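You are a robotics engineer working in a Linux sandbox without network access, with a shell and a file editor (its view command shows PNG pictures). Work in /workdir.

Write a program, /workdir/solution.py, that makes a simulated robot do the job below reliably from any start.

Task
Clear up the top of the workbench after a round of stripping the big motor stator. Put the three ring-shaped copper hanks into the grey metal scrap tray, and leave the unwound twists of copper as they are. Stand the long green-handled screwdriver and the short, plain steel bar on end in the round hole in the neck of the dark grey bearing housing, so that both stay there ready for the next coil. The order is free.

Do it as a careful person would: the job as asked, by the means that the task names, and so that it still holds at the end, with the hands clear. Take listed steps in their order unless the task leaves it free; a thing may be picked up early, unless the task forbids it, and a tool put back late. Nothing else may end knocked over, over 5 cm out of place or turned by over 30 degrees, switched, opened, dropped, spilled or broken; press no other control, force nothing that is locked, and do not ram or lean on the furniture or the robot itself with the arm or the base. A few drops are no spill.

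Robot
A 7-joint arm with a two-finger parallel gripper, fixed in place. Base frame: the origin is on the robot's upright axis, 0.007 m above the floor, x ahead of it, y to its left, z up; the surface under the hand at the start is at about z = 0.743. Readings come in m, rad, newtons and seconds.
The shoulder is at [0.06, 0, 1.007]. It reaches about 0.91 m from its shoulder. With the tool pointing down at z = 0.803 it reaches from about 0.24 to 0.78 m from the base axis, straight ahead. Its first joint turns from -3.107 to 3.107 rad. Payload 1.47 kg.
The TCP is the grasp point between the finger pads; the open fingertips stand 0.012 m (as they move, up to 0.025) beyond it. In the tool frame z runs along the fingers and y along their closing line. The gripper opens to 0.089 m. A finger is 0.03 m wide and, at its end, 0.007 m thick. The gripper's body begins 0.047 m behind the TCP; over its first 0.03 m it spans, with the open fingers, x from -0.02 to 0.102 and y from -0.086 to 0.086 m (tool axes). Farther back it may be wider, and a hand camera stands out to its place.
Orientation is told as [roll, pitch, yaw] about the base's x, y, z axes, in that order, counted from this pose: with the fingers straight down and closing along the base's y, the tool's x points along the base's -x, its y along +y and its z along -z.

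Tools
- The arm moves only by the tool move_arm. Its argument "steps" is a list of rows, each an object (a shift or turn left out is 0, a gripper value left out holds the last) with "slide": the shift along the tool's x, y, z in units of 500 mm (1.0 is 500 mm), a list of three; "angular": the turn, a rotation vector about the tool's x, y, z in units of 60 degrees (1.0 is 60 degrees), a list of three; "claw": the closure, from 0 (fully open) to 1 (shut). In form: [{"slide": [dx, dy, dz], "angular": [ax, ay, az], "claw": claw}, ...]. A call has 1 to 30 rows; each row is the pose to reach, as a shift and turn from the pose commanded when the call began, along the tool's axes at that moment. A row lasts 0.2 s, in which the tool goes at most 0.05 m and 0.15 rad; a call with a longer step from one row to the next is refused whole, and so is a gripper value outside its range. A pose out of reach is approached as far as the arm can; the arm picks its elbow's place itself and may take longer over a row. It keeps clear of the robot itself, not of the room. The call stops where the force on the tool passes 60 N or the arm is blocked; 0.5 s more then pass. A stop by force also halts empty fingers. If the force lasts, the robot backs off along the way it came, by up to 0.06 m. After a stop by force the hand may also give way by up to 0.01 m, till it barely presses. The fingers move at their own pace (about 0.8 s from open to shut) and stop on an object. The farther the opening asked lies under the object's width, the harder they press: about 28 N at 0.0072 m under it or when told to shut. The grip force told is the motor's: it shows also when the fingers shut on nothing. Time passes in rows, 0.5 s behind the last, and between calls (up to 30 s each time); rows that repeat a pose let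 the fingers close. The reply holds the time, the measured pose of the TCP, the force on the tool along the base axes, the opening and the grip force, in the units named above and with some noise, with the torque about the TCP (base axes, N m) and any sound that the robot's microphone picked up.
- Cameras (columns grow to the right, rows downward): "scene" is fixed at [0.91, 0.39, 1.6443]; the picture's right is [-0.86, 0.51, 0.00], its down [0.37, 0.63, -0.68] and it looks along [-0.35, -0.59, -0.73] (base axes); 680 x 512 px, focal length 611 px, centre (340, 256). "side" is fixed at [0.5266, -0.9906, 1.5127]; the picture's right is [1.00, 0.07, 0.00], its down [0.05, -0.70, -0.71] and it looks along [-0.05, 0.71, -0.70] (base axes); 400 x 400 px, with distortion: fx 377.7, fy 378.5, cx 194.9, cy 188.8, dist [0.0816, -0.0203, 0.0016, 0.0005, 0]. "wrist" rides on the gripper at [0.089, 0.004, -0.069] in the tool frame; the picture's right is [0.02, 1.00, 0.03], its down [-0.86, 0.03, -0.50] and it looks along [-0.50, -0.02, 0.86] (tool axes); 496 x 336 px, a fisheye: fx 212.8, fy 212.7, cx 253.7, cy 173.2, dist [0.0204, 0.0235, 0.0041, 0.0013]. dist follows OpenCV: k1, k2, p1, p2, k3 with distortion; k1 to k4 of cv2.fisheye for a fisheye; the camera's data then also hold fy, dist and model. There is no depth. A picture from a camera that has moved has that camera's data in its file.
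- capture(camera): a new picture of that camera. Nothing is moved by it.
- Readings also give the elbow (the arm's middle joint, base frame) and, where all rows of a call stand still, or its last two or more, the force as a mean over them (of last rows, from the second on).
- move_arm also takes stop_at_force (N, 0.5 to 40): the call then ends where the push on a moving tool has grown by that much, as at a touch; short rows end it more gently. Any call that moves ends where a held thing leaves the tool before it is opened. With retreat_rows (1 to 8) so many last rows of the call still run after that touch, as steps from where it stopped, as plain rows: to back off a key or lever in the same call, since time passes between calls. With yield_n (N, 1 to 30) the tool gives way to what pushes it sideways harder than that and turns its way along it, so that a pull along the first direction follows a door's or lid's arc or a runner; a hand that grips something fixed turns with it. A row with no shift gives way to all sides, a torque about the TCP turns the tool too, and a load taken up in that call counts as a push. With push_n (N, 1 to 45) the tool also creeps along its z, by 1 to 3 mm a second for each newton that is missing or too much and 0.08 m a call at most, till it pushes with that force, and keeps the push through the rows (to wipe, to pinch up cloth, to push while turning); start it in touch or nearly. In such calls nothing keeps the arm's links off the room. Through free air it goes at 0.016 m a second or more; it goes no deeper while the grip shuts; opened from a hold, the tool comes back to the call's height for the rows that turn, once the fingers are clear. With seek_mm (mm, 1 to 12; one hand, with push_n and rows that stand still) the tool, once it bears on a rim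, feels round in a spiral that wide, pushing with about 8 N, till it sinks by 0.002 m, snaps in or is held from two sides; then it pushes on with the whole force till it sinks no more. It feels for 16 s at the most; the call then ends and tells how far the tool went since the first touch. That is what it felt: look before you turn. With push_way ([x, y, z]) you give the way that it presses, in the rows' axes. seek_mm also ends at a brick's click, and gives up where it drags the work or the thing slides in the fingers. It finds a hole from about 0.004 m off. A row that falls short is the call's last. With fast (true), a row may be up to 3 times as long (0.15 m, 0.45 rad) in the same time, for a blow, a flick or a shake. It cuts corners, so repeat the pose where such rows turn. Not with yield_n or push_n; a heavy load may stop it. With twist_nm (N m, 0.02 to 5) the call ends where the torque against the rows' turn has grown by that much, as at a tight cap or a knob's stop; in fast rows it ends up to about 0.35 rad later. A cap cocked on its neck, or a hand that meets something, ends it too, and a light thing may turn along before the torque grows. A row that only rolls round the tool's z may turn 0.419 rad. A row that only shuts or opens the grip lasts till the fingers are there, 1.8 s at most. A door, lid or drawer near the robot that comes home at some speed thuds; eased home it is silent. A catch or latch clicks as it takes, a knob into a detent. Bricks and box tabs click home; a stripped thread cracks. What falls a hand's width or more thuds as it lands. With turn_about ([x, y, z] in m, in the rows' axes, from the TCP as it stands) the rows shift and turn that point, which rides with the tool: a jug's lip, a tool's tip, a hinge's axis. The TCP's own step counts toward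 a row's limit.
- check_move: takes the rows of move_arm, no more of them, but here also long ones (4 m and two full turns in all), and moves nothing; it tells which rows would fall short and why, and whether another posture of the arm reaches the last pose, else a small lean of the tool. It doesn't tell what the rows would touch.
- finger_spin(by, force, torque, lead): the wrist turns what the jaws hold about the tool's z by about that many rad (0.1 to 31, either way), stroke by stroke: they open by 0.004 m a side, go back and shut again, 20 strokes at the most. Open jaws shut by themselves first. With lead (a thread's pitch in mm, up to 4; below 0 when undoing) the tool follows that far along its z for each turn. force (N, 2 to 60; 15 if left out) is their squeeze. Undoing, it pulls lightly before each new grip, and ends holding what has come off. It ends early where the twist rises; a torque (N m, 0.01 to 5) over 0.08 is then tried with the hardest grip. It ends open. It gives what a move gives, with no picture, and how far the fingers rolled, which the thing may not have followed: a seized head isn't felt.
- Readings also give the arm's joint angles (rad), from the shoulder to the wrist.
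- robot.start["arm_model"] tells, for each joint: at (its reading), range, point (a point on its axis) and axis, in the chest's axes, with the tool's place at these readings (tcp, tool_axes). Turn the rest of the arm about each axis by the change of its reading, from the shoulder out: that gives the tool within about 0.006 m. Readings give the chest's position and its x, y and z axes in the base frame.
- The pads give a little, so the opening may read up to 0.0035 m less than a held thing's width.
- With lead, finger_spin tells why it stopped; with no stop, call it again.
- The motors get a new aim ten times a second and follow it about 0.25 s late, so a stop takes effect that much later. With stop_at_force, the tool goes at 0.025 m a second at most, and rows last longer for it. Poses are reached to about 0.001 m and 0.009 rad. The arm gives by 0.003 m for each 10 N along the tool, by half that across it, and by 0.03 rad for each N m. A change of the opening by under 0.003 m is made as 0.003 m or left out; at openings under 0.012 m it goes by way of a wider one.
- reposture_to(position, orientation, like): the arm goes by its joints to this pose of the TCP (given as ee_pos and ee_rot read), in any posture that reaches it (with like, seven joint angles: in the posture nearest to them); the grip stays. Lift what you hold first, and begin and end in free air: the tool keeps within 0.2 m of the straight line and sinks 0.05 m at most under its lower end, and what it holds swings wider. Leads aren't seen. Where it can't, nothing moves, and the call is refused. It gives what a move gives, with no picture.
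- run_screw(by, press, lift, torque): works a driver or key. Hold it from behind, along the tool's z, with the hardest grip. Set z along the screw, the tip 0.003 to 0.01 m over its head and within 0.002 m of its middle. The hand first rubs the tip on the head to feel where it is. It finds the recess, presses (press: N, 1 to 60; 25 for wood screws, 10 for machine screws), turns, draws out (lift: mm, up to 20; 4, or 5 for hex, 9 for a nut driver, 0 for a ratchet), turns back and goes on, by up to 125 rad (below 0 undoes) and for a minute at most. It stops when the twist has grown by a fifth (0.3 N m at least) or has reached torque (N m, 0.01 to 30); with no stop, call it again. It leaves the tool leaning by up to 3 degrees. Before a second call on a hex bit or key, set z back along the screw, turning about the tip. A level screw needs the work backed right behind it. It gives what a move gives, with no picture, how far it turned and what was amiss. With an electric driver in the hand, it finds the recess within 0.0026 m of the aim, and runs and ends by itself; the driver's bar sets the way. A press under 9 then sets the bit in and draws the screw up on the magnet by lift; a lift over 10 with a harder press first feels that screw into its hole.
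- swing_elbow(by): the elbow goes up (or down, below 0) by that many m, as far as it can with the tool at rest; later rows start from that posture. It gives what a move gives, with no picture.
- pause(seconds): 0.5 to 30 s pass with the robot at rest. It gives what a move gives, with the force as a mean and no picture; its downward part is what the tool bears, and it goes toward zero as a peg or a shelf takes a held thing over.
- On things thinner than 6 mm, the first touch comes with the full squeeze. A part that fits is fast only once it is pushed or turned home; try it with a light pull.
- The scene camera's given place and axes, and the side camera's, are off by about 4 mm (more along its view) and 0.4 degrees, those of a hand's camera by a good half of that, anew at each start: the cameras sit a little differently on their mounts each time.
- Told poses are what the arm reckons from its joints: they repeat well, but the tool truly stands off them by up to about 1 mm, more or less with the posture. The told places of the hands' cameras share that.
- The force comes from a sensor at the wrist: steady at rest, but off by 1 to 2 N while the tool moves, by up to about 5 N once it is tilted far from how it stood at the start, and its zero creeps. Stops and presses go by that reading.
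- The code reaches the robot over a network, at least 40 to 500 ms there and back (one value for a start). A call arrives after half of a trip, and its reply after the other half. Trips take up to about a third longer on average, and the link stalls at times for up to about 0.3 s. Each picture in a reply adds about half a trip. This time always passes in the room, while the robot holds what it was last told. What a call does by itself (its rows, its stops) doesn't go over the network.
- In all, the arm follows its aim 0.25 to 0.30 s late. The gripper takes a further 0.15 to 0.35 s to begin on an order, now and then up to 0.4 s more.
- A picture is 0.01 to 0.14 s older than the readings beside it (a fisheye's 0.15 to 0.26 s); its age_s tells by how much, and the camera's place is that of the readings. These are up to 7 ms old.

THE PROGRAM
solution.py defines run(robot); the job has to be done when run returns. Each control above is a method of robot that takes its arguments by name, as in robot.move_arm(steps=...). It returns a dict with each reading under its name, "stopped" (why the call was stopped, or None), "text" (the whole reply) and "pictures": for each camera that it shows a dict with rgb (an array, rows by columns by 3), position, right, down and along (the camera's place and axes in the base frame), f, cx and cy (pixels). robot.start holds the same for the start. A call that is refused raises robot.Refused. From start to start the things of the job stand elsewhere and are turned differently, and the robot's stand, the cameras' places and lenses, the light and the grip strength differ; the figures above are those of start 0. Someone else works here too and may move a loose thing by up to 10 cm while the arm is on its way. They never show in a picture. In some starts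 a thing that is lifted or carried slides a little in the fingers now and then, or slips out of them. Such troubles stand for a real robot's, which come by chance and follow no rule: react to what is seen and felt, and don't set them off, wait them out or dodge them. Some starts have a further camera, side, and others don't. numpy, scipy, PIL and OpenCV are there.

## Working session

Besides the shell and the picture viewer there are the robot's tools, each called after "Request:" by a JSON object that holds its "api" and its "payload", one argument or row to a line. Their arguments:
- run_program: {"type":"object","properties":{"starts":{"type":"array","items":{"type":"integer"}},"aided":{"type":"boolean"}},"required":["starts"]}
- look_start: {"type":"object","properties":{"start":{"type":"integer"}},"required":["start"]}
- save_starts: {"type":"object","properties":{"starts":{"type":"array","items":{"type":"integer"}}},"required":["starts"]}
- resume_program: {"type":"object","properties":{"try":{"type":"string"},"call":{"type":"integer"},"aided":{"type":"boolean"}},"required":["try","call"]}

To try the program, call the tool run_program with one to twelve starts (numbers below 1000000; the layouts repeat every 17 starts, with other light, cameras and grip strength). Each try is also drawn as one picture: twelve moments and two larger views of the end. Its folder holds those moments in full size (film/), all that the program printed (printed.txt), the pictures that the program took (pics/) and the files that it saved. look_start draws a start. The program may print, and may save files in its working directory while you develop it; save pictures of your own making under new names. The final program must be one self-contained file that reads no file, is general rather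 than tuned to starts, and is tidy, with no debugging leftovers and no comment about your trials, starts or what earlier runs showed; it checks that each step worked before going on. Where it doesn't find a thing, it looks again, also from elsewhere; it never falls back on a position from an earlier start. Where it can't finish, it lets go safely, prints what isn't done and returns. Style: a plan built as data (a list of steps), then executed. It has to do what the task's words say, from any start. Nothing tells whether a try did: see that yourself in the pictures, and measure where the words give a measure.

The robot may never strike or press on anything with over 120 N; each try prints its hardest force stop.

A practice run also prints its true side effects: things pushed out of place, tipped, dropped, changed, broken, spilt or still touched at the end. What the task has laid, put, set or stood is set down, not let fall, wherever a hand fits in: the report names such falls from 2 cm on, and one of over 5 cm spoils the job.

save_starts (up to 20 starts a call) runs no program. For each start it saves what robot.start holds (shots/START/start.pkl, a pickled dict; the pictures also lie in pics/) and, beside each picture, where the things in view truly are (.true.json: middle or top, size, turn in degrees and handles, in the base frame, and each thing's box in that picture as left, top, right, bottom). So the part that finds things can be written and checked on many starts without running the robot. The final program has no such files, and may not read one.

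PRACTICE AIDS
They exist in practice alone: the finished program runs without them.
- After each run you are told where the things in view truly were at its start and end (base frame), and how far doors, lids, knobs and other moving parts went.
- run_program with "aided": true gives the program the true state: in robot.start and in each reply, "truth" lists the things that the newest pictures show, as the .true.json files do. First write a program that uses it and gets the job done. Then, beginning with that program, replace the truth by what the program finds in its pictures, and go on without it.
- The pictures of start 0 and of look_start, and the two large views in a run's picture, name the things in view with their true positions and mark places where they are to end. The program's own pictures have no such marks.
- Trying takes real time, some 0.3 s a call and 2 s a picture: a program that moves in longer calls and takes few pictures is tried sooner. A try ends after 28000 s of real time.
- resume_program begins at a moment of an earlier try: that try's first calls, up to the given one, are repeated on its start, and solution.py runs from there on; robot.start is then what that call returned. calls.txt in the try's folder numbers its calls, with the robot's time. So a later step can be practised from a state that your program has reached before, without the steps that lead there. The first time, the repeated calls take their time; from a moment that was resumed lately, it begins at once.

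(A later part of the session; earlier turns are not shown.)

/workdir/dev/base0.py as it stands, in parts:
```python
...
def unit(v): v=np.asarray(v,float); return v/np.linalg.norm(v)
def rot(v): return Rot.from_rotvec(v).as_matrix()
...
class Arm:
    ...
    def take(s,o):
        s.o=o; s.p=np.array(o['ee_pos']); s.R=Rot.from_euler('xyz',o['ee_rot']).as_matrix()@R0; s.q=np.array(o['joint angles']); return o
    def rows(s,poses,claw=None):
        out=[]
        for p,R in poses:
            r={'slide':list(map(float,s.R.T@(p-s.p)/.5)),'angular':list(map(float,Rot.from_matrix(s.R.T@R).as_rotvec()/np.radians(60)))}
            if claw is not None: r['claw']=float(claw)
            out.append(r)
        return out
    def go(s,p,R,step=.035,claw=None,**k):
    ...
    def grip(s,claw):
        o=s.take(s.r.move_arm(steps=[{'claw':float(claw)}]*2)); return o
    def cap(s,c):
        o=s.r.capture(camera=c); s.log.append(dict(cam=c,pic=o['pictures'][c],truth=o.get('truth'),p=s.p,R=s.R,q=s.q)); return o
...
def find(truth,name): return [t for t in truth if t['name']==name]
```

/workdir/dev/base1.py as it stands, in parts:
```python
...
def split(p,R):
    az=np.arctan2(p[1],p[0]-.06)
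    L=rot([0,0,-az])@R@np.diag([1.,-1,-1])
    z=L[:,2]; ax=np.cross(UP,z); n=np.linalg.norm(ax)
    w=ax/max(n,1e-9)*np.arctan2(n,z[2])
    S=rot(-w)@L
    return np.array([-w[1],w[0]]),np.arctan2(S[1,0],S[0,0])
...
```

Request:
{"api": "resume_program", "payload": {
  "try": "007_start5",
  "call": 13,
  "aided": true
}}

```text
start 5: the program ran to its end; ended at 73 s after 29 calls; force stops 0; side effects: screwdriver is still touched; picture: runs/016_start5/film.png
truly, at the start (base frame, m): tied copper hank middle [0.549, 0.37, 0.77], turned -15.0 degrees; copper scrap tray top [0.544, 0.64, 0.761], turned -90.0 degrees; tied copper hank middle [0.542, 0.217, 0.77], turned -84.0 degrees; tied copper hank middle [0.65, 0.185, 0.77], turned -91.0 degrees; flat screwdriver middle [0.683, 0.05, 0.77], turned 68.0 degrees; steel bar middle [0.681, 0.279, 0.764], turned -11.0 degrees; press lever middle [0.544, -0.189, 0.937], turned to -0.0 degrees (shut 0.0, open 100.0); bearing housing middle [0.551, 0.054, 0.794], turned -98.0 degrees; press ram middle [0.529, -0.287, 0.86], slid to -0.0 (shut 0.0, open 0.038); bolt and nut middle [0.585, -0.165, 0.766], turned -107.0 degrees; rubber sealing ring middle [0.663, -0.102, 0.76], turned -89.0 degrees; bolt and nut middle [0.633, -0.154, 0.766], turned -110.0 degrees; bolt and nut middle [0.668, -0.165, 0.785], turned -74.0 degrees
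truly, at the end (base frame, m): tied copper hank middle [0.549, 0.37, 0.77], turned -15.0 degrees; copper scrap tray top [0.544, 0.64, 0.761], turned -90.0 degrees; tied copper hank middle [0.538, 0.217, 0.77], turned -85.0 degrees; tied copper hank middle [0.507, 0.57, 0.773], turned -91.0 degrees; flat screwdriver middle [0.553, 0.053, 0.936], turned -22.0 degrees; bearing housing bore top [0.551, 0.054, 0.774], turned -98.0 degrees; steel bar middle [0.681, 0.279, 0.764], turned -11.0 degrees; bearing housing middle [0.551, 0.054, 0.794], turned -98.0 degrees; press lever middle [0.544, -0.189, 0.937], turned to 0.0 degrees (shut 0.0, open 100.0); rubber sealing ring middle [0.663, -0.102, 0.76], turned -89.0 degrees; 21 mm shim ring middle [0.73, -0.028, 0.76], turned -74.0 degrees; hex nut middle [0.724, -0.068, 0.767], turned -86.0 degrees; bolt and nut middle [0.585, -0.165, 0.766], turned -107.0 degrees; bolt and nut middle [0.633, -0.154, 0.766], turned -110.0 degrees; bolt and nut middle [0.668, -0.165, 0.785], turned -74.0 degrees; marker pen middle [0.667, -0.206, 0.765], turned -173.0 degrees
truly, parts that move: press lever turns from 0 (shut) to 100 (open) degrees: -0 at the start, -0 to -0 on the way, 0 at the end; press ram slides from 0 (shut) to 38 (open) mm: -0 at the start, -0 to -0 on the way, 0 at the end
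, -0.17] w 0.0252 None None
go t=60.4 [0.5422 0.0376 0.934 ] err [-0.0004  0.0108  0.0001] 0.006 q [ 0.768 -0.084 -0.637  2.798 -3.042  1.124  3.06 ] F [2.4, 1.1, -2.0] T [0.01, 0.07, -0.12] w 0.0252 stopped in row 7: the force on the tool changed by as much as was asked; the commanded pose now lies on the row's line, as far along as the tool got None
tip [ 0.0002 -0.0044  0.0401] [2.4, 1.1, -2.0] True
go t=61.1 [0.5414 0.0536 0.934 ] err [-0.0002  0.      0.0002] 0.007 q [ 0.777 -0.08  -0.627  2.798 -3.021  1.131  3.04 ] F [2.9, 1.0, -2.0] T [0.01, 0.03, -0.13] w 0.0252 None None
go t=62.6 [0.5574 0.0543 0.934 ] err [-0.014  -0.0006  0.0001] 0.006 q [ 0.775 -0.073 -0.625  2.789 -3.021  1.126  3.046] F [2.3, 1.2, -2.1] T [0.02, 0.09, -0.15] w 0.0252 stopped in row 4: the force on the tool changed by as much as was asked; the commanded pose now lies on the row's line, as far along as the tool got None
tip [ 0.0021 -0.0006  0.0401] [2.3, 1.2, -2.1] True
go t=63.4 [0.5414 0.0536 0.934 ] err [ 0.0004 -0.0003 -0.    ] 0.004 q [ 0.775 -0.077 -0.625  2.796 -3.023  1.134  3.053] F [3.0, 0.9, -2.1] T [0.01, 0.02, -0.12] w 0.0252 None None
go t=66.3 [0.5254 0.0528 0.934 ] err [ 0.0066 -0.      0.0006] 0.006 q [ 0.77  -0.112 -0.621  2.831 -3.023  1.143  3.032] F [3.1, 1.0, -1.9] T [0.0, 0.01, -0.13] w 0.0252 stopped in row 12: the force on the tool changed by as much as was asked; the commanded pose now lies on the row's line, as far along as the tool got None
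tip [-0.0087 -0.0005  0.0406] [3.1, 1.0, -1.9] True
go t=67.1 [0.5414 0.0536 0.934 ] err [ 0.0003  0.001  -0.0009] 0.011 q [ 0.77  -0.084 -0.623  2.793 -3.032  1.112  3.047] F [2.6, 1.0, -2.3] T [0.0, 0.01, -0.14] w 0.0252 None None
go t=67.9 [0.5381 0.0533 0.934 ] err [ 0.0003 -0.0005  0.0001] 0.002 q [ 0.768 -0.089 -0.621  2.808 -3.025  1.134  3.044] F [2.6, 0.8, -1.6] T [0.0, 0.1, -0.09] w 0.0252 None None
tip [-0.0029 -0.0006  0.0401] [2.6, 0.8, -1.6] False
go t=71.3 [0.5381 0.0533 0.899 ] err [-0.0004 -0.0006  0.0108] 0.004 q [ 1.869 -0.166 -1.758  2.812 -3.067  1.248  2.958] F [2.5, 0.6, -0.2] T [-0.03, 0.01, -0.1] w 0.0252 stopped in row 15: the force on the tool changed by as much as was asked; the commanded pose now lies on the row's line, as far along as the tool got None
tip [-0.0033 -0.0007  0.0158] [2.5, 0.6, -0.2] True
    flat screwdriver [0.553, 0.053, 0.936] -23.0 89 [0.774, 1.098] in tool [0.0267 0.0003 0.0143] [[0.551, 0.054, 0.794]]
   pause [2.69, 1.07, -0.32] [0.0, 0.0, -0.08] 0.0252 27.5
```

```bash
cd /workdir && cut -c1-230 runs/016_start5/printed.txt | head -24; diff runs/015_start5/calls.txt runs/016_start5/calls.txt | head
```

```text
go t=32.2 [0.6458 0.0793 0.9056] err [ 0.      0.0003 -0.0001] 0.006 q [ 0.677  0.579 -0.684  1.56   0.351  1.161 -1.265] F [-0.2, 0.3, -0.2] T [-0.03, -0.03, 0.0] w 0.0264 None None
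go t=34.1 [0.6808 0.0444 0.8156] err [ 0.0008 -0.      0.0008] 0.006 q [ 0.545  0.794 -0.627  1.484  0.461  1.033 -1.367] F [0.1, 0.0, -0.3] T [-0.03, -0.01, -0.01] w 0.0264 None None
go t=37.1 [0.6733 0.0259 0.7856] err [-0.0007 -0.0005  0.    ] 0.002 q [ 0.518  0.81  -0.604  1.552  0.478  0.953 -1.41 ] F [-0.9, 0.6, -0.5] T [-0.06, -0.07, 0.01] w 0.0264 None None
[-0.1355 -0.      0.015 ]
go t=39.4 [0.677  0.0352 0.8156] err [-0.001   0.     -0.0007] 0.007 q [ 0.527  0.775 -0.611  1.511  0.449  1.023 -1.374] F [0.6, 0.3, -2.4] T [0.04, 0.03, 0.0] w 0.0252 None None
    flat screwdriver [0.687, 0.06, 0.799] 67.0 2 [0.778, 0.82] in tool [0.0277 0.0008 0.0148] [[0.551, 0.054, 0.794]]
go t=40.5 [0.6845 0.0537 0.8756] err [-0.0002  0.0005  0.0005] 0.006 q [ 0.562  0.733 -0.658  1.408  0.421  1.162 -1.332] F [0.3, -0.1, -2.5] T [0.1, 0.0, 0.0] w 0.0252 None None
go t=42.0 [0.5865 0.1721 0.8956] err [ 0.0007 -0.001  -0.0008] 0.006 q [ 0.934  0.463 -0.712  1.763  0.297  1.063 -1.065] F [0.5, -0.5, -1.7] T [0.14, 0.02, -0.01] w 0.0252 None None
go t=43.8 [0.5865 0.1721 1.0956] err [-0.0005  0.0002 -0.0002] 0.005 q [ 0.869  0.398 -0.745  1.251  0.234  1.616 -1.019] F [0.2, 0.3, -2.4] T [0.04, -0.02, -0.01] w 0.0252 None None
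go t=49.2 [0.5369 0.1535 0.984 ] err [0.0011 0.0003 0.0011] 0.001 q [ 0.929 -0.182 -0.459  2.7   -2.632  1.021  2.787] F [2.8, 1.2, -1.9] T [0.0, 0.05, -0.16] w 0.0252 None None
tip [-0.0034  0.1002  0.0911] [2.8, 1.2, -1.9] False
go t=51.0 [0.5414 0.0536 0.984 ] err [-0.0004 -0.0009 -0.0012] 0.004 q [ 0.742 -0.3   -0.625  2.777 -3.019  0.937  2.899] F [2.8, 1.0, -2.0] T [0.0, 0.04, -0.15] w 0.0252 None None
tip [-0.0007 -0.0009  0.0888] [2.8, 1.0, -2.0] False
    flat screwdriver [0.557, 0.053, 1.009] -16.0 89 [0.847, 1.172] in tool [0.0268 0.0005 0.0149] [[0.551, 0.054, 0.794]]
go t=51.9 [0.5414 0.0536 0.976 ] err [ 0.0003  0.0013 -0.    ] 0.004 q [ 0.754 -0.265 -0.623  2.782 -3.011  0.977  2.918] F [2.6, 1.2, -2.1] T [0.0, 0.04, -0.12] w 0.0252 None None
tip [0.0007 0.0013 0.082 ] [2.6, 1.2, -2.1] False
go t=55.5 [0.5414 0.0536 0.934 ] err [ 0.0005 -0.0005  0.0007] 0.003 q [ 0.78  -0.079 -0.632  2.796 -3.025  1.131  3.047] F [2.7, 1.2, -1.9] T [-0.01, 0.06, -0.17] w 0.0252 None None
tip [ 0.0009 -0.0005  0.0407] [2.7, 1.2, -1.9] False
go t=57.6 [0.5407 0.0695 0.934 ] err [ 0.0001 -0.0116 -0.0002] 0.003 q [ 0.787 -0.077 -0.621  2.796 -3.002  1.134  3.04 ] F [2.6, 0.1, -1.8] T [-0.09, 0.11, -0.13] w 0.0252 stopped in row 8: the force on the tool changed by as muc
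tip [-0.0004  0.004   0.0398] [2.6, 0.1, -1.8] True
go t=58.4 [0.5414 0.0536 0.934 ] err [ 0.0008 -0.0001  0.0001] 0.007 q [ 0.778 -0.079 -0.63   2.793 -3.023  1.126  3.054] F [3.1, 1.3, -1.7] T [0.0, 0.08, -0.17] w 0.0252 None None
go t=60.4 [0.5422 0.0376 0.934 ] err [-0.0004  0.0108  0.0001] 0.006 q [ 0.768 -0.084 -0.637  2.798 -3.042  1.124  3.06 ] F [2.4, 1.1, -2.0] T [0.01, 0.07, -0.12] w 0.0252 stopped in row 7: the force on the tool changed by as much
tip [ 0.0002 -0.0044  0.0401] [2.4, 1.1, -2.0] True
go t=61.1 [0.5414 0.0536 0.934 ] err [-0.0002  0.      0.0002] 0.007 q [ 0.777 -0.08  -0.627  2.798 -3.021  1.131  3.04 ] F [2.9, 1.0, -2.0] T [0.01, 0.03, -0.13] w 0.0252 None None
16,17c16,17
< 16 36.3 s move_arm
< 17 38.5 s move_arm
---
> 16 37.1 s move_arm
> 17 38.6 s move_arm
19,42c19,42
< 19 39.4 s capture
< 20 40.7 s move_arm
< 21 42.4 s move_arm
```

```bash
cd /workdir && tail -3 runs/016_start5/calls.txt && cat > dev/e9.py <<'E'
def run(robot):
    a=Arm(robot); z0=.758
    ang=np.radians(-11+103.6); u=np.array([np.cos(ang),np.sin(ang),0]); v=np.array([u[1],-u[0],0])
    def show(n,cam='scene'):
        o=a.cap(cam)
        for t in find(o['truth'],n): print('   ',n,t['centre'],t['yaw'],t['tilt'],t['foot_top_z'],'in tool',a.R.T@(np.array(t['centre'])-a.p), [t['centre'] for t in find(o['truth'],'bearing housing')])
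    def wait(s=1):
        o=a.take(robot.pause(seconds=s)); print('   pause',o['mean force'],o['torque'],o['width'],o['gripper_force']); return o
    H=np.array([.551,.054,z0])
    def to(t,R,**k): a.go(H+t-R@tip,R,**k); print('tip',a.p+a.R@tip-H,a.o['ft_force'],bool(a.o['stopped']))
    now=lambda: a.p+a.R@tip-H
    def frame(d,alpha):
        x=d*np.cos(alpha)+UP*np.sin(alpha); z=d*np.sin(alpha)-UP*np.cos(alpha); return np.c_[x,np.cross(z,x),z]
    a.take(robot.move_arm(steps=[{'slide':[0,0,.008]}]))
    a.grip(.4); wait(2); show('flat screwdriver')
    a.take(robot.move_arm(steps=[{'slide':[0,0,-.02*i]} for i in range(1,7)])); wait(3); show('flat screwdriver')
    a.take(robot.move_arm(steps=a.rows([(a.p+(u*.2+UP*.08)*i/10,a.R) for i in range(1,11)])))
    e=v
    c=np.array([.681,.279,.764]); y=np.radians(-11); d=np.array([np.cos(y),np.sin(y),0]); al=.15
    R=frame(d,al); corner=np.array([-.015,0,.025]); g=c-d*.03; g[2]=z0+.0015; g=g-R@corner
    a.go(g+UP*.15,R,claw=.76); a.go(g+UP*.02,R); a.go(g,R); a.grip(1)
    tip=R.T@(c+d*.09-g)
    a.go(g+UP*.1,R); show('steel bar')
    R=frame(v,np.pi/2-al)@rot([0,0,np.pi]); R=rot([0,0,-.9])@R
    to(UP*.1+u*.12-v*.05,R); to(UP*.085-e*.05,R); to(UP*.085-e*.0145,R); show('steel bar')
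    for z in (.065,.05,.035,.02,.012):
        to(UP*z-e*.0145,R,step=.002,stop_at_force=6)
        show('steel bar'); show('flat screwdriver')
    a.grip(.83); wait(2); a.go(a.p-unit(R[:,2]*[1,1,0])*.1,R,step=.005); wait(10); show('steel bar'); show('flat screwdriver')
E
cat dev/base0.py dev/e9.py > solution.py
```

```text
40 71.4 s capture
41 71.5 s capture
42 73.0 s pause
```

Request:
{"api": "resume_program", "payload": {
  "try": "016_start5",
  "call": 42,
  "aided": true
}}

```text
start 5: the program ran to its end; ended at 129 s after 40 calls; force stops 0; side effects: none; picture: runs/017_start5/film.png
truly, at the start (base frame, m): tied copper hank middle [0.549, 0.37, 0.77], turned -15.0 degrees; copper scrap tray top [0.544, 0.64, 0.761], turned -90.0 degrees; tied copper hank middle [0.542, 0.217, 0.77], turned -84.0 degrees; tied copper hank middle [0.65, 0.185, 0.77], turned -91.0 degrees; flat screwdriver middle [0.683, 0.05, 0.77], turned 68.0 degrees; steel bar middle [0.681, 0.279, 0.764], turned -11.0 degrees; press lever middle [0.544, -0.189, 0.937], turned to -0.0 degrees (shut 0.0, open 100.0); bearing housing middle [0.551, 0.054, 0.794], turned -98.0 degrees; press ram middle [0.529, -0.287, 0.86], slid to -0.0 (shut 0.0, open 0.038); bolt and nut middle [0.585, -0.165, 0.766], turned -107.0 degrees; rubber sealing ring middle [0.663, -0.102, 0.76], turned -89.0 degrees; bolt and nut middle [0.633, -0.154, 0.766], turned -110.0 degrees; bolt and nut middle [0.668, -0.165, 0.785], turned -74.0 degrees
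truly, at the end (base frame, m): tied copper hank middle [0.549, 0.37, 0.77], turned -15.0 degrees; copper scrap tray top [0.544, 0.64, 0.761], turned -90.0 degrees; tied copper hank middle [0.538, 0.217, 0.77], turned -85.0 degrees; tied copper hank middle [0.507, 0.57, 0.773], turned -91.0 degrees; flat screwdriver middle [0.573, 0.07, 0.935], turned 36.0 degrees; bearing housing bore top [0.551, 0.054, 0.774], turned -98.0 degrees; steel bar middle [0.625, -0.048, 0.764], turned -176.0 degrees; bearing housing middle [0.551, 0.054, 0.794], turned -98.0 degrees; press lever middle [0.544, -0.189, 0.937], turned to 0.0 degrees (shut 0.0, open 100.0); rubber sealing ring middle [0.663, -0.102, 0.76], turned -89.0 degrees; 21 mm shim ring middle [0.73, -0.028, 0.76], turned -74.0 degrees; bolt and nut middle [0.585, -0.165, 0.766], turned -107.0 degrees; hex nut middle [0.724, -0.068, 0.767], turned -86.0 degrees; bolt and nut middle [0.633, -0.154, 0.766], turned -110.0 degrees; pulled copper coil middle [0.72, 0.387, 0.767]; bolt and nut middle [0.668, -0.165, 0.785], turned -74.0 degrees
truly, parts that move: press lever turns from 0 (shut) to 100 (open) degrees: -0 at the start, -0 to -0 on the way, 0 at the end; press ram slides from 0 (shut) to 38 (open) mm: -0 at the start, -0 to -0 on the way, 0 at the end
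    flat screwdriver [0.573, 0.07, 0.935] 36.0 78 [0.773, 1.097] in tool [-0.0322 -0.0135  0.0261] [[0.551, 0.054, 0.794]]
   pause [2.75, 1.12, 0.07] [-0.01, 0.03, -0.16] 0.0535 0.0
    flat screwdriver [0.573, 0.07, 0.935] 36.0 78 [0.773, 1.097] in tool [-0.032  -0.0137  0.086 ] [[0.551, 0.054, 0.794]]
    steel bar [0.681, 0.279, 0.863] -11.0 0 [0.858, 0.869] in tool [0.0148 0.0002 0.0256] [[0.551, 0.054, 0.794]]
tip [-0.0544  0.1177  0.1001] [2.6, 1.0, -2.2] False
tip [-0.0502 -0.003   0.0849] [2.6, 1.0, -2.1] False
tip [-0.0142 -0.0004  0.0851] [2.3, 0.9, -2.1] False
    steel bar [0.538, 0.052, 0.934] 119.0 90 [0.844, 1.024] in tool [0.0142 0.0002 0.0266] [[0.551, 0.054, 0.794]]
tip [-0.014  -0.0006  0.0719] [2.3, 0.7, -0.4] True
    steel bar [0.537, 0.053, 0.92] 168.0 89 [0.83, 1.01] in tool [ 0.0152 -0.0001  0.0251] [[0.551, 0.054, 0.794]]
    flat screwdriver [0.573, 0.07, 0.935] 36.0 78 [0.772, 1.097] in tool [-0.0012  0.0383  0.0335] [[0.551, 0.054, 0.794]]
tip [-0.0145 -0.0001  0.0719] [2.4, 0.7, -0.2] True
    steel bar [0.536, 0.053, 0.92] 169.0 89 [0.83, 1.01] in tool [ 0.0152 -0.0007  0.0255] [[0.551, 0.054, 0.794]]
    flat screwdriver [0.573, 0.07, 0.935] 36.0 78 [0.772, 1.097] in tool [-0.0012  0.0384  0.0345] [[0.551, 0.054, 0.794]]
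tip [-0.0144 -0.0002  0.0718] [2.5, 0.5, -0.1] True
    steel bar [0.536, 0.053, 0.92] 165.0 89 [0.83, 1.01] in tool [ 0.0151 -0.0008  0.0254] [[0.551, 0.054, 0.794]]
    flat screwdriver [0.573, 0.07, 0.935] 36.0 78 [0.772, 1.097] in tool [-0.0013  0.0383  0.0344] [[0.551, 0.054, 0.794]]
tip [-0.0145 -0.0001  0.0718] [2.2, 0.8, 0.0] True
    steel bar [0.536, 0.053, 0.92] 163.0 89 [0.83, 1.01] in tool [ 0.0151 -0.0008  0.0255] [[0.551, 0.054, 0.794]]
    flat screwdriver [0.573, 0.07, 0.935] 36.0 78 [0.772, 1.097] in tool [-0.0014  0.0383  0.0344] [[0.551, 0.054, 0.794]]
tip [-0.0144  0.      0.0718] [2.5, 0.8, 0.0] True
    steel bar [0.536, 0.053, 0.92] 161.0 89 [0.83, 1.01] in tool [ 0.0151 -0.001   0.0255] [[0.551, 0.054, 0.794]]
    flat screwdriver [0.573, 0.07, 0.935] 36.0 78 [0.772, 1.097] in tool [-0.0014  0.0381  0.0345] [[0.551, 0.054, 0.794]]
   pause [2.5, 0.96, -0.81] [-0.13, 0.0, -0.37] 0.0151 0.0
   pause [2.59, 0.83, -0.98] [-0.11, 0.0, -0.36] 0.0151 0.0
    steel bar [0.625, -0.048, 0.764] -176.0 72 [0.757, 0.77] in tool [0.1338 0.0006 0.281 ] [[0.551, 0.054, 0.794]]
    flat screwdriver [0.573, 0.07, 0.935] 36.0 78 [0.772, 1.097] in tool [-0.0168  0.0387  0.1335] [[0.551, 0.054, 0.794]]
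```

```bash
cd /workdir && sed -n 43,70p runs/017_start5/calls.txt | tr '\n' ';'; python3 - <<'E'
import pickle,cv2
L=pickle.load(open('runs/004_start3/log.pkl','rb'))
for i,e in enumerate(L): print(i,e['cam'],e['p'])
E
ls runs/016_start5/pics runs/004_start3/pics
```

```text
43 66.8 s move_arm;44 68.3 s move_arm;45 70.9 s pause;46 70.9 s capture;47 72.7 s move_arm;48 76.3 s pause;49 76.3 s capture;50 79.7 s move_arm;51 84.2 s move_arm;52 85.8 s move_arm;53 86.7 s move_arm;54 88.3 s move_arm;55 90.2 s move_arm;56 90.3 s capture;57 96.9 s move_arm;58 98.7 s move_arm;59 100.8 s move_arm;60 101.8 s move_arm;61 101.8 s capture;62 104.4 s move_arm;63 104.5 s capture;64 104.5 s capture;65 105.8 s move_arm;66 105.8 s capture;67 105.9 s capture;68 107.0 s move_arm;69 107.1 s capture;70 107.2 s capture;0 wrist [0.5686 0.1117 1.0245]
1 wrist [0.5506 0.3119 0.9958]
2 wrist [0.5118 0.4878 0.9944]
3 wrist [0.6336 0.2793 0.8758]
4 wrist [0.6789 0.1221 0.8954]
5 wrist [0.5831 0.0717 0.8657]
6 scene [0.5831 0.0717 0.8657]
7 side [0.5831 0.0717 0.8657]
8 scene [ 0.6792 -0.093   1.3049]
9 scene [ 0.6791 -0.0927  1.3048]
10 scene [ 0.6791 -0.0927  1.3053]
11 scene [ 0.6791 -0.0926  1.3052]
12 wrist [ 0.6791 -0.0926  1.3052]
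13 scene [ 0.6791 -0.0926  1.3052]
14 wrist [ 0.6791 -0.0926  1.3052]
runs/004_start3/pics:
000_scene.json
000_scene.png
000_side.json
000_side.png
000_wrist.json
000_wrist.png
004_wrist.json
004_wrist.png
006_wrist.json
006_wrist.png
009_wrist.json
009_wrist.png
011_wrist.json
011_wrist.png
013_wrist.json
013_wrist.png
016_wrist.json
016_wrist.png
017_scene.json
017_scene.png
018_side.json
018_side.png
025_scene.json
025_scene.png
027_scene.json
027_scene.png
029_scene.json
029_scene.png
032_scene.json
032_scene.png
033_wrist.json
033_wrist.png
037_scene.json
037_scene.png
038_wrist.json
038_wrist.png

runs/016_start5/pics:
027_scene.json
027_scene.png
034_scene.json
034_scene.png
035_wrist.json
035_wrist.png
036_side.json
036_side.png
052_scene.json
052_scene.png
053_wrist.json
053_wrist.png
```

```bash
cd /workdir && python3 - <<'E'
import cv2,numpy as np
a=cv2.imread('runs/004_start3/pics/013_wrist.png');b=cv2.imread('runs/004_start3/pics/016_wrist.png')
cv2.imwrite('pics/v.png',cv2.resize(np.vstack([a,b]),None,fx=2,fy=2,interpolation=cv2.INTER_CUBIC))
E
```

```text
(no output)
```

View /workdir/pics/v.png

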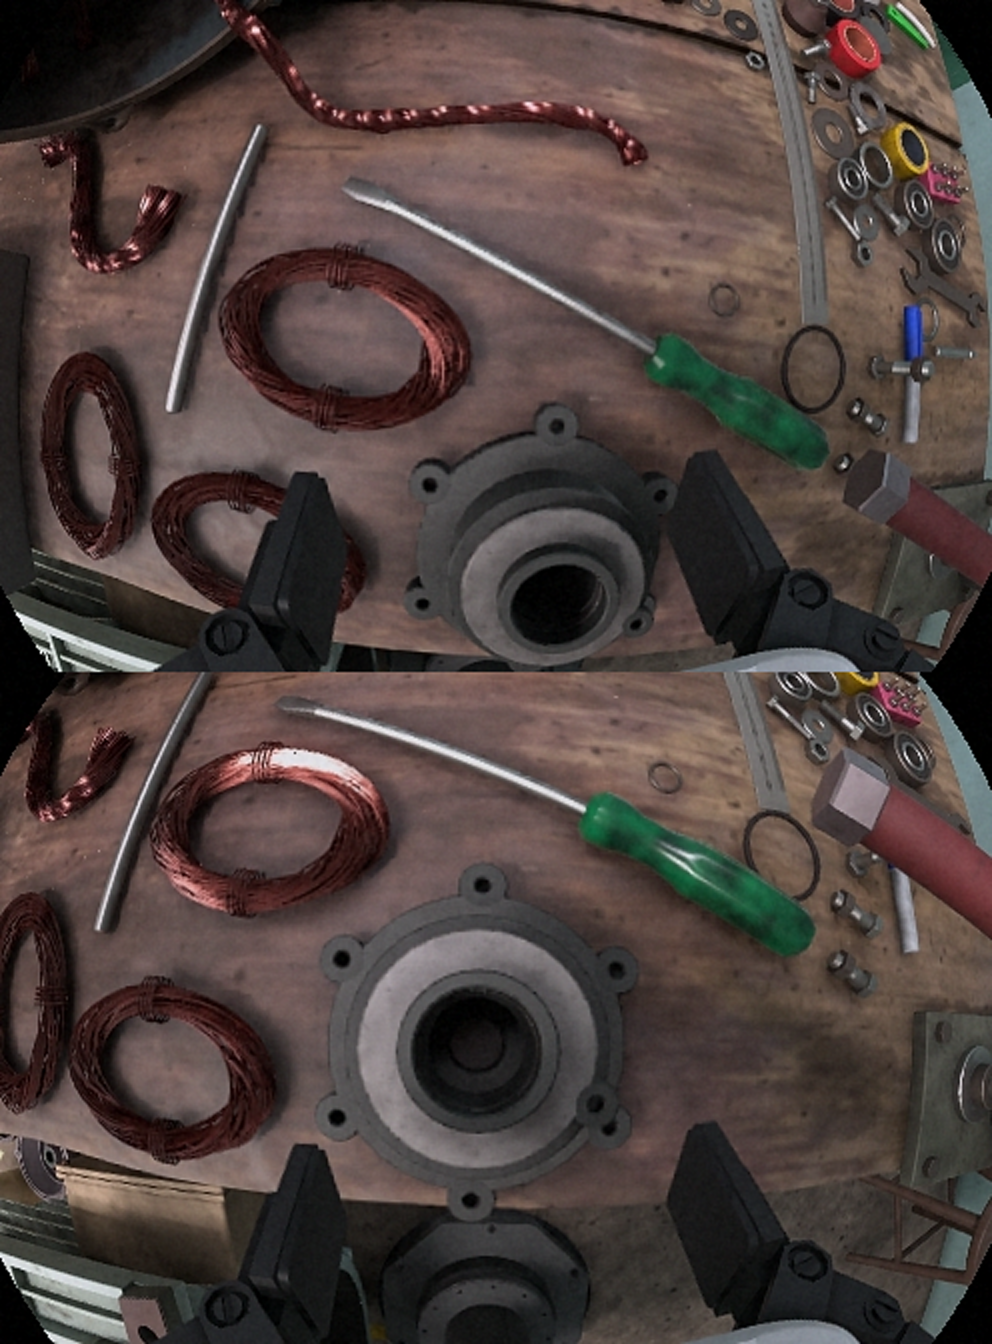

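```bash
cd /workdir && python3 - <<'E'
s=open('dev/e9.py').read()
s=s[:s.index("    a.take(robot.move_arm(steps=[{'slide':[0,0,.008]}]))")]
s+='''    tip=a.R.T@(H+[-.0142,-.0004,.0851]-a.p); R=a.R
    e=np.array([np.cos(.63),np.sin(.63),0])
    for r in (.0135,.012,.0105):
        to(UP*.08-e*r,R); to(UP*.062-e*r,R,step=.002,stop_at_force=3)
        show('steel bar'); show('flat screwdriver')
        if now()[2]<.069: break
    for z in (.05,.04,.03,.02,.012):
        to(UP*z-e*(r+.0015),R,step=.002,stop_at_force=10)
        show('steel bar'); show('flat screwdriver')
    a.grip(.83); wait(2); a.go(a.p-unit(R[:,2]*[1,1,0])*.1,R,step=.005); wait(10); show('steel bar'); show('flat screwdriver')
'''
open('dev/e10.py','w').write(s)
E
cat dev/base0.py dev/e10.py > solution.py
```

```text
(no output)
```

Request:
{"api": "resume_program", "payload": {
  "try": "017_start5",
  "call": 60,
  "aided": true
}}

```text
start 5: the program ran to its end; ended at 141 s after 33 calls; force stops 0; side effects: none; picture: runs/018_start5/film.png
truly, at the start (base frame, m): tied copper hank middle [0.549, 0.37, 0.77], turned -15.0 degrees; copper scrap tray top [0.544, 0.64, 0.761], turned -90.0 degrees; tied copper hank middle [0.542, 0.217, 0.77], turned -84.0 degrees; tied copper hank middle [0.65, 0.185, 0.77], turned -91.0 degrees; flat screwdriver middle [0.683, 0.05, 0.77], turned 68.0 degrees; steel bar middle [0.681, 0.279, 0.764], turned -11.0 degrees; press lever middle [0.544, -0.189, 0.937], turned to -0.0 degrees (shut 0.0, open 100.0); bearing housing middle [0.551, 0.054, 0.794], turned -98.0 degrees; press ram middle [0.529, -0.287, 0.86], slid to -0.0 (shut 0.0, open 0.038); bolt and nut middle [0.585, -0.165, 0.766], turned -107.0 degrees; rubber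 sealing ring middle [0.663, -0.102, 0.76], turned -89.0 degrees; bolt and nut middle [0.633, -0.154, 0.766], turned -110.0 degrees; bolt and nut middle [0.668, -0.165, 0.785], turned -74.0 degrees
truly, at the end (base frame, m): tied copper hank middle [0.549, 0.37, 0.77], turned -15.0 degrees; copper scrap tray top [0.544, 0.64, 0.761], turned -90.0 degrees; tied copper hank middle [0.538, 0.217, 0.77], turned -85.0 degrees; tied copper hank middle [0.507, 0.57, 0.773], turned -91.0 degrees; flat screwdriver middle [0.572, 0.068, 0.936], turned 33.0 degrees; bearing housing bore top [0.551, 0.054, 0.774], turned -98.0 degrees; steel bar middle [0.542, 0.045, 0.914], turned 177.0 degrees; bearing housing middle [0.551, 0.054, 0.794], turned -98.0 degrees; press lever middle [0.544, -0.189, 0.937], turned to 0.0 degrees (shut 0.0, open 100.0); rubber sealing ring middle [0.663, -0.102, 0.76], turned -89.0 degrees; 21 mm shim ring middle [0.73, -0.028, 0.76], turned -74.0 degrees; bolt and nut middle [0.585, -0.165, 0.766], turned -107.0 degrees; hex nut middle [0.724, -0.068, 0.767], turned -86.0 degrees; bolt and nut middle [0.633, -0.154, 0.766], turned -110.0 degrees; pulled copper coil middle [0.72, 0.387, 0.767]; bolt and nut middle [0.668, -0.165, 0.785], turned -74.0 degrees
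truly, parts that move: press lever turns from 0 (shut) to 100 (open) degrees: -0 at the start, -0 to -0 on the way, 0 at the end; press ram slides from 0 (shut) to 38 (open) mm: -0 at the start, -0 to -0 on the way, 0 at the end
1.7, 0.6, -2.0] False
tip [-0.0109 -0.0074  0.0734] [1.1, 0.5, -2.2] True
    steel bar [0.541, 0.046, 0.922] 172.0 89 [0.832, 1.012] in tool [0.0149 0.0001 0.0257] [[0.551, 0.054, 0.794]]
    flat screwdriver [0.573, 0.071, 0.934] 38.0 78 [0.772, 1.097] in tool [0.0027 0.0406 0.0257] [[0.551, 0.054, 0.794]]
tip [-0.009  -0.0071  0.0801] [-0.8, -0.8, -1.9] False
tip [-0.009  -0.0072  0.0787] [0.0, -0.6, -1.4] True
    steel bar [0.542, 0.047, 0.927] -174.0 89 [0.837, 1.017] in tool [ 0.0152 -0.0003  0.0251] [[0.551, 0.054, 0.794]]
    flat screwdriver [0.575, 0.07, 0.935] 35.0 78 [0.773, 1.096] in tool [0.0067 0.0398 0.0279] [[0.551, 0.054, 0.794]]
tip [-0.0096 -0.0084  0.0675] [-0.7, -1.2, -0.3] True
    steel bar [0.542, 0.045, 0.916] -177.0 88 [0.826, 1.006] in tool [ 0.0149 -0.0007  0.0259] [[0.551, 0.054, 0.794]]
    flat screwdriver [0.575, 0.07, 0.935] 36.0 78 [0.773, 1.096] in tool [-0.0045  0.0405  0.0257] [[0.551, 0.054, 0.794]]
tip [-0.0091 -0.009   0.0665] [-0.1, -1.3, 0.1] True
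    steel bar [0.542, 0.045, 0.915] -176.0 88 [0.825, 1.005] in tool [ 0.0149 -0.0007  0.0256] [[0.551, 0.054, 0.794]]
    flat screwdriver [0.573, 0.069, 0.935] 37.0 79 [0.773, 1.097] in tool [-0.0054  0.0383  0.0246] [[0.551, 0.054, 0.794]]
tip [-0.0091 -0.0088  0.0659] [-0.4, -1.5, 0.4] True
    steel bar [0.542, 0.045, 0.914] 176.0 88 [0.824, 1.005] in tool [ 0.0153 -0.0003  0.0255] [[0.551, 0.054, 0.794]]
    flat screwdriver [0.573, 0.069, 0.935] 36.0 79 [0.773, 1.097] in tool [-0.0058  0.0388  0.0244] [[0.551, 0.054, 0.794]]
tip [-0.0091 -0.0086  0.0657] [-1.1, -1.9, 1.1] True
    steel bar [0.542, 0.045, 0.914] 178.0 88 [0.824, 1.004] in tool [ 0.0151 -0.0004  0.0258] [[0.551, 0.054, 0.794]]
    flat screwdriver [0.573, 0.069, 0.935] 35.0 79 [0.773, 1.097] in tool [-0.0059  0.0388  0.0247] [[0.551, 0.054, 0.794]]
tip [-0.0094 -0.0084  0.0653] [-0.7, -2.1, 1.3] True
    steel bar [0.542, 0.045, 0.914] 178.0 88 [0.824, 1.004] in tool [ 0.0148 -0.0005  0.0258] [[0.551, 0.054, 0.794]]
    flat screwdriver [0.573, 0.068, 0.935] 33.0 80 [0.773, 1.097] in tool [-0.0065  0.038   0.0254] [[0.551, 0.054, 0.794]]
   pause [2.57, 0.72, -0.87] [-0.13, -0.03, -0.36] 0.0151 0.1
   pause [2.67, 0.87, -0.99] [-0.14, -0.02, -0.39] 0.0151 0.0
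    steel bar [0.542, 0.045, 0.914] 177.0 88 [0.824, 1.004] in tool [-0.0008 -0.0031  0.1257] [[0.551, 0.054, 0.794]]
    flat screwdriver [0.572, 0.068, 0.936] 33.0 80 [0.773, 1.098] in tool [-0.0219  0.0352  0.1249] [[0.551, 0.054, 0.794]]
```

```bash
cd /workdir && python3 - <<'E'
import pickle,numpy as np
np.set_printoptions(precision=3,suppress=True,linewidth=200)
d=pickle.load(open('shots/5/start.pkl','rb'))
print(d['arm_model']); print(d.keys()); print(d['chest position'],d['chest axes'])
import json
for s in range(17):
    d=pickle.load(open(f'shots/{s}/start.pkl','rb'))
    T={}
    for c in d['pictures']:
        for t in json.load(open(f'shots/{s}/pics/000_{c}.true.json'))['things']: T[t['name']]=t
    a=np.radians(T['steel bar']['yaw']+103.6);u=np.array([np.cos(a),np.sin(a),0]);v=np.array([u[1],-u[0],0]);o=np.array(T['press lever']['handles'][0]);z0=T['steel bar']['foot_top_z'][0]
    p=np.array(d['ee_pos'])
    print(s,'tcp',np.array([(p-o)@u,(p-o)@v,p[2]-z0]),'sh',np.array([([.06,0,0]-o)@u,([.06,0,0]-o)@v]),np.array(d['ee_rot']),np.array(d['joint angles']),list(d['pictures']))
E
```

```text
{'at': [1.41494, -0.78854, -0.85242, 2.06874, -0.56514, 1.64427, -2.45184], 'range': [[-3.05433, 3.05433], [-2.02458, 2.05949], [-3.05433, 3.05433], [-0.05236, 3.15905], [-3.05433, 3.05433], [-1.65806, 3.10669], [-3.05433, 3.05433]], 'point': [[0.06, 0.0, 0.0], [0.06, 0.0, 0.0], [0.0277, -0.2053, 0.2065], [0.0706, -0.1874, 0.231], [0.3567, -0.0051, 0.3215], [0.3567, -0.0051, 0.3215], [0.4154, 0.0433, 0.2245]], 'axis': [[0.0, 0.0, 1.0], [-0.9879, 0.1552, 0.0], [-0.1101, -0.7008, 0.7048], [-0.5678, 0.6264, 0.5341], [0.7693, 0.6347, 0.0736], [-0.6364, 0.7714, 0.0], [0.0001, 0.0001, -1.0]], 'slides': [False, False, False, False, False, False, False], 'tcp': [0.4154, 0.0433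, 0.0747], 'tool_axes': [[-1.0, 0.0, -0.0001], [0.0, 1.0, 0.0001], [0.0001, 0.0001, -1.0]]}
dict_keys(['stopped', 'text', 'time_s', 'ee_pos', 'ee_rot', 'ft_force', 'torque', 'width', 'gripper_force', 'joint angles', 'elbow', 'chest position', 'chest axes', 'pictures', 'arm_model'])
[-0.0, 0.0001, 1.0069] [[1.0, 0.0004, 0.0], [-0.0004, 1.0, 0.0], [0.0, 0.0, 1.0]]
0 tcp [ 0.197 -0.115  0.332] sh [ 0.253 -0.576] [0. 0. 0.] [-0.819 -0.051 -0.007  1.787  0.     1.405  2.316] ['scene', 'wrist', 'side']Traceback (most recent call last):
  File "<stdin>", line 11, in <module>
KeyError: 'press lever'
```

```bash
cd /workdir && cat > dev/util.py <<'E'
import pickle,json,numpy as np,glob
np.set_printoptions(precision=3,suppress=True,linewidth=200)
def load(s):
    d=pickle.load(open(f'/workdir/shots/{s}/start.pkl','rb')); T={}
    for c in d['pictures']:
        for t in json.load(open(f'/workdir/shots/{s}/pics/000_{c}.true.json'))['things']:
            L=T.setdefault(t['name'],[])
            if not any(x.get('centre',x.get('top'))==t.get('centre',t.get('top')) for x in L): L.append(t)
    return d,T
STARTS=sorted(int(p.split('/')[-1]) for p in glob.glob('/workdir/shots/*') if p.split('/')[-1].isdigit())
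E
cd dev && python3 - <<'E'
from util import *
for s in STARTS:
    d,T=load(s);T={k:v[0] for k,v in T.items()}
    a=np.radians(T['steel bar']['yaw']+103.6);u=np.array([np.cos(a),np.sin(a),0]);v=np.array([u[1],-u[0],0]);o=np.array(T['flat screwdriver']['centre'])-u*.147-v*.103;z0=T['steel bar']['foot_top_z'][0]
    p=np.array(d['ee_pos'])
    print(s,'tcp',np.array([(p-o)@u,(p-o)@v,p[2]-z0]),'sh',np.array([([.06,0,0]-o)@u,([.06,0,0]-o)@v]),np.array(d['ee_rot']),np.array(d['joint angles']),''.join(c[:2] for c in d['pictures']),z0,'press lever' in T,'copper scrap tray' in T,'bearing housing' in T)
E
```

```text
0 tcp [ 0.195 -0.115  0.332] sh [ 0.251 -0.576] [0. 0. 0.] [-0.819 -0.051 -0.007  1.787  0.     1.405  2.316] scwrsi 0.743 True True True
1 tcp [ 0.297 -0.241  0.345] sh [ 0.195 -0.559] [ 0.     0.    -0.002] [ 1.206 -0.635 -0.607  2.138 -0.344  1.55  -2.436] scwrsi 0.743 False True True
2 tcp [ 0.309 -0.172  0.265] sh [ 0.252 -0.654] [0. 0. 0.] [-0.775  0.03   0.101  1.887 -0.003  1.225  2.468] scwrsi 0.743 True True True
3 tcp [ 0.159 -0.286  0.363] sh [ 0.143 -0.588] [-0.002  0.    -0.003] [ 1.328 -0.888 -0.667  2.121 -0.511  1.763 -2.377] scwrsi 0.745 True True True
4 tcp [ 0.549 -0.254  0.336] sh [ 0.152 -0.562] [-0.002  0.     0.   ] [ 1.63   0.086  0.007  1.621  0.     1.436 -1.504] scwrsi 0.742 False True False
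5 tcp [ 0.153 -0.165  0.324] sh [ 0.125 -0.522] [0. 0. 0.] [ 1.415 -0.789 -0.852  2.068 -0.565  1.644 -2.452] scwrsi 0.758 True True True
6 tcp [ 0.084 -0.137  0.277] sh [ 0.185 -0.571] [0. 0. 0.] [ 0.639 -0.113 -0.002  1.969  0.     1.285 -2.503] scwrsi 0.758 True True True
7 tcp [0.104 0.065 0.352] sh [ 0.103 -0.267] [-0.001  0.    -0.002] [ 1.344 -0.801 -0.742  2.065 -0.513  1.707 -2.44 ] scwrsi 0.753 True True True
8 tcp [ 0.138 -0.081  0.296] sh [ 0.204 -0.551] [-0.002 -0.002  0.002] [-1.909 -0.824  1.295  1.787  0.784  1.618  2.456] scwrsi 0.746 True True True
9 tcp [ 0.506 -0.183  0.359] sh [ 0.23  -0.494] [ 0.    -0.002 -0.002] [ 0.75  -0.202 -0.044  1.829 -0.009  1.513 -2.431] scwrsi 0.757 False True False
10 tcp [ 0.328 -0.263  0.288] sh [ 0.203 -0.649] [ 0.    -0.002  0.002] [ 1.445 -0.464 -0.93   2.094 -0.377  1.353 -2.491] scwrsi 0.745 False True True
11 tcp [-0.027 -0.313  0.3  ] sh [ 0.211 -0.651] [0. 0. 0.] [-0.696 -0.223  0.054  2.058  0.012  1.307  2.494] scwrsi 0.743 True True True
12 tcp [ 0.018 -0.27   0.272] sh [ 0.251 -0.601] [0. 0. 0.] [-1.47  -0.248 -0.007  2.126 -0.002  1.264  1.667] scwrsi 0.756 True True True
13 tcp [ 0.358 -0.083  0.292] sh [ 0.26  -0.558] [ 0.    -0.002  0.   ] [-0.597  0.017 -0.045  1.829  0.002  1.293  2.498] scwrsi 0.741 False True True
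14 tcp [ 0.024 -0.064  0.358] sh [ 0.172 -0.523] [0. 0. 0.] [ 0.436  0.03   0.136  1.581 -0.003  1.531 -2.567] scwrsi 0.757 True True True
15 tcp [ 0.165 -0.296  0.304] sh [ 0.171 -0.628] [ 0.     0.    -0.002] [ 1.417 -1.115 -0.859  2.206 -0.77   1.784 -2.396] scwrsi 0.742 True True True
16 tcp [ 0.452 -0.169  0.335] sh [ 0.264 -0.512] [-0.002  0.     0.002] [-1.641 -0.766  0.976  1.957  0.613  1.66   2.379] scwrsi 0.751 False True False
17 tcp [-0.018 -0.181  0.325] sh [ 0.251 -0.576] [ 0.    -0.002  0.   ] [-1.288 -0.005 -0.016  1.756  0.002  1.389  1.838] scwrsi 0.743 True True True
18 tcp [ 0.106 -0.232  0.321] sh [ 0.195 -0.559] [-0.002  0.002  0.   ] [-1.707 -1.047  0.853  2.143  0.728  1.78   2.14 ] scwrsi 0.743 True True True
19 tcp [ 0.359 -0.258  0.304] sh [ 0.252 -0.654] [0. 0. 0.] [-0.691 -0.237  0.145  2.058  0.035  1.318  2.583] scwrsi 0.743 False True True
20 tcp [-0.023 -0.277  0.362] sh [ 0.143 -0.588] [-0.002  0.    -0.002] [-1.637 -0.742  0.799  2.007  0.508  1.684  2.22 ] scwrsi 0.745 True True False
21 tcp [ 0.418 -0.279  0.338] sh [ 0.152 -0.562] [-0.002  0.002  0.   ] [ 1.478 -0.302  0.002  2.026  0.002  1.419 -1.663] scwrsi 0.742 False True False
22 tcp [ 0.393 -0.135  0.328] sh [ 0.125 -0.522] [0.    0.002 0.   ] [ 0.642 -0.026  0.007  1.73   0.     1.44  -2.492] scwrsi 0.758 False True True
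23 tcp [ 0.527 -0.289  0.285] sh [ 0.184 -0.572] [0. 0. 0.] [ 1.73  -0.119  0.016  1.953  0.002  1.307 -1.396] scwrsi 0.758 False True False
24 tcp [0.357 0.04  0.263] sh [ 0.103 -0.267] [0. 0. 0.] [ 0.796 -0.265  0.024  2.175  0.007  1.23  -2.323] scwrsi 0.753 False True True
25 tcp [ 0.05  -0.152  0.296] sh [ 0.204 -0.551] [0.    0.002 0.   ] [-0.892 -0.202  0.517  2.009  0.103  1.312  2.731] scwrsi 0.746 True True True
26 tcp [ 0.542 -0.297  0.292] sh [ 0.229 -0.494] [ 0.    -0.001  0.   ] [ 0.979 -0.372  0.005  2.176  0.     1.337 -2.157] scwrsi 0.757 False True False
27 tcp [ 0.426 -0.303  0.316] sh [ 0.203 -0.649] [0.    0.002 0.   ] [ 0.929 -0.243 -0.305  2.012 -0.073  1.361 -2.494] scwrsi 0.745 False True False
28 tcp [-0.011 -0.304  0.348] sh [ 0.211 -0.651] [0. 0. 0.] [-0.719 -0.225  0.112  1.922  0.024  1.443  2.527] scwrsi 0.743 True True False
29 tcp [ 0.134 -0.138  0.306] sh [ 0.251 -0.601] [0. 0. 0.] [-1.098 -0.009 -0.01   1.777  0.     1.372  2.032] scwrsi 0.756 True True True
30 tcp [ 0.137 -0.195  0.356] sh [ 0.26  -0.558] [0.    0.    0.004] [-1.183 -0.319  0.009  1.991  0.003  1.468  1.963] scwrsi 0.741 True True True
31 tcp [ 0.131 -0.035  0.316] sh [ 0.172 -0.523] [0. 0. 0.] [ 0.771  0.04   0.028  1.689 -0.002  1.414 -2.342] scwrsi 0.757 True True True
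32 tcp [ 0.304 -0.32   0.347] sh [ 0.171 -0.628] [0.    0.    0.002] [ 1.215 -0.627 -0.597  2.133 -0.337  1.55  -2.424] scwrsi 0.742 False True False
33 tcp [ 0.525 -0.235  0.338] sh [ 0.264 -0.512] [0. 0. 0.] [ 1.414 -0.719 -0.918  1.984 -0.552  1.635 -2.545] scwrsi 0.751 False True False
34 tcp [ 0.425 -0.293  0.332] sh [ 0.251 -0.575] [ 0.003  0.    -0.002] [ 1.126 -0.895 -0.796  2.15  -0.593  1.684 -2.66 ] scwrsi 0.743 False True False
41 tcp [0.144 0.062 0.357] sh [ 0.103 -0.267] [ 0.002 -0.001  0.   ] [ 1.417 -0.77  -0.723  2.056 -0.483  1.695 -2.354] scwrsi 0.753 True True True
58 tcp [0.462 0.022 0.279] sh [ 0.103 -0.267] [0. 0. 0.] [ 1.018 -0.061  0.009  1.922  0.     1.281 -2.115] scwrsi 0.753 False True True
```

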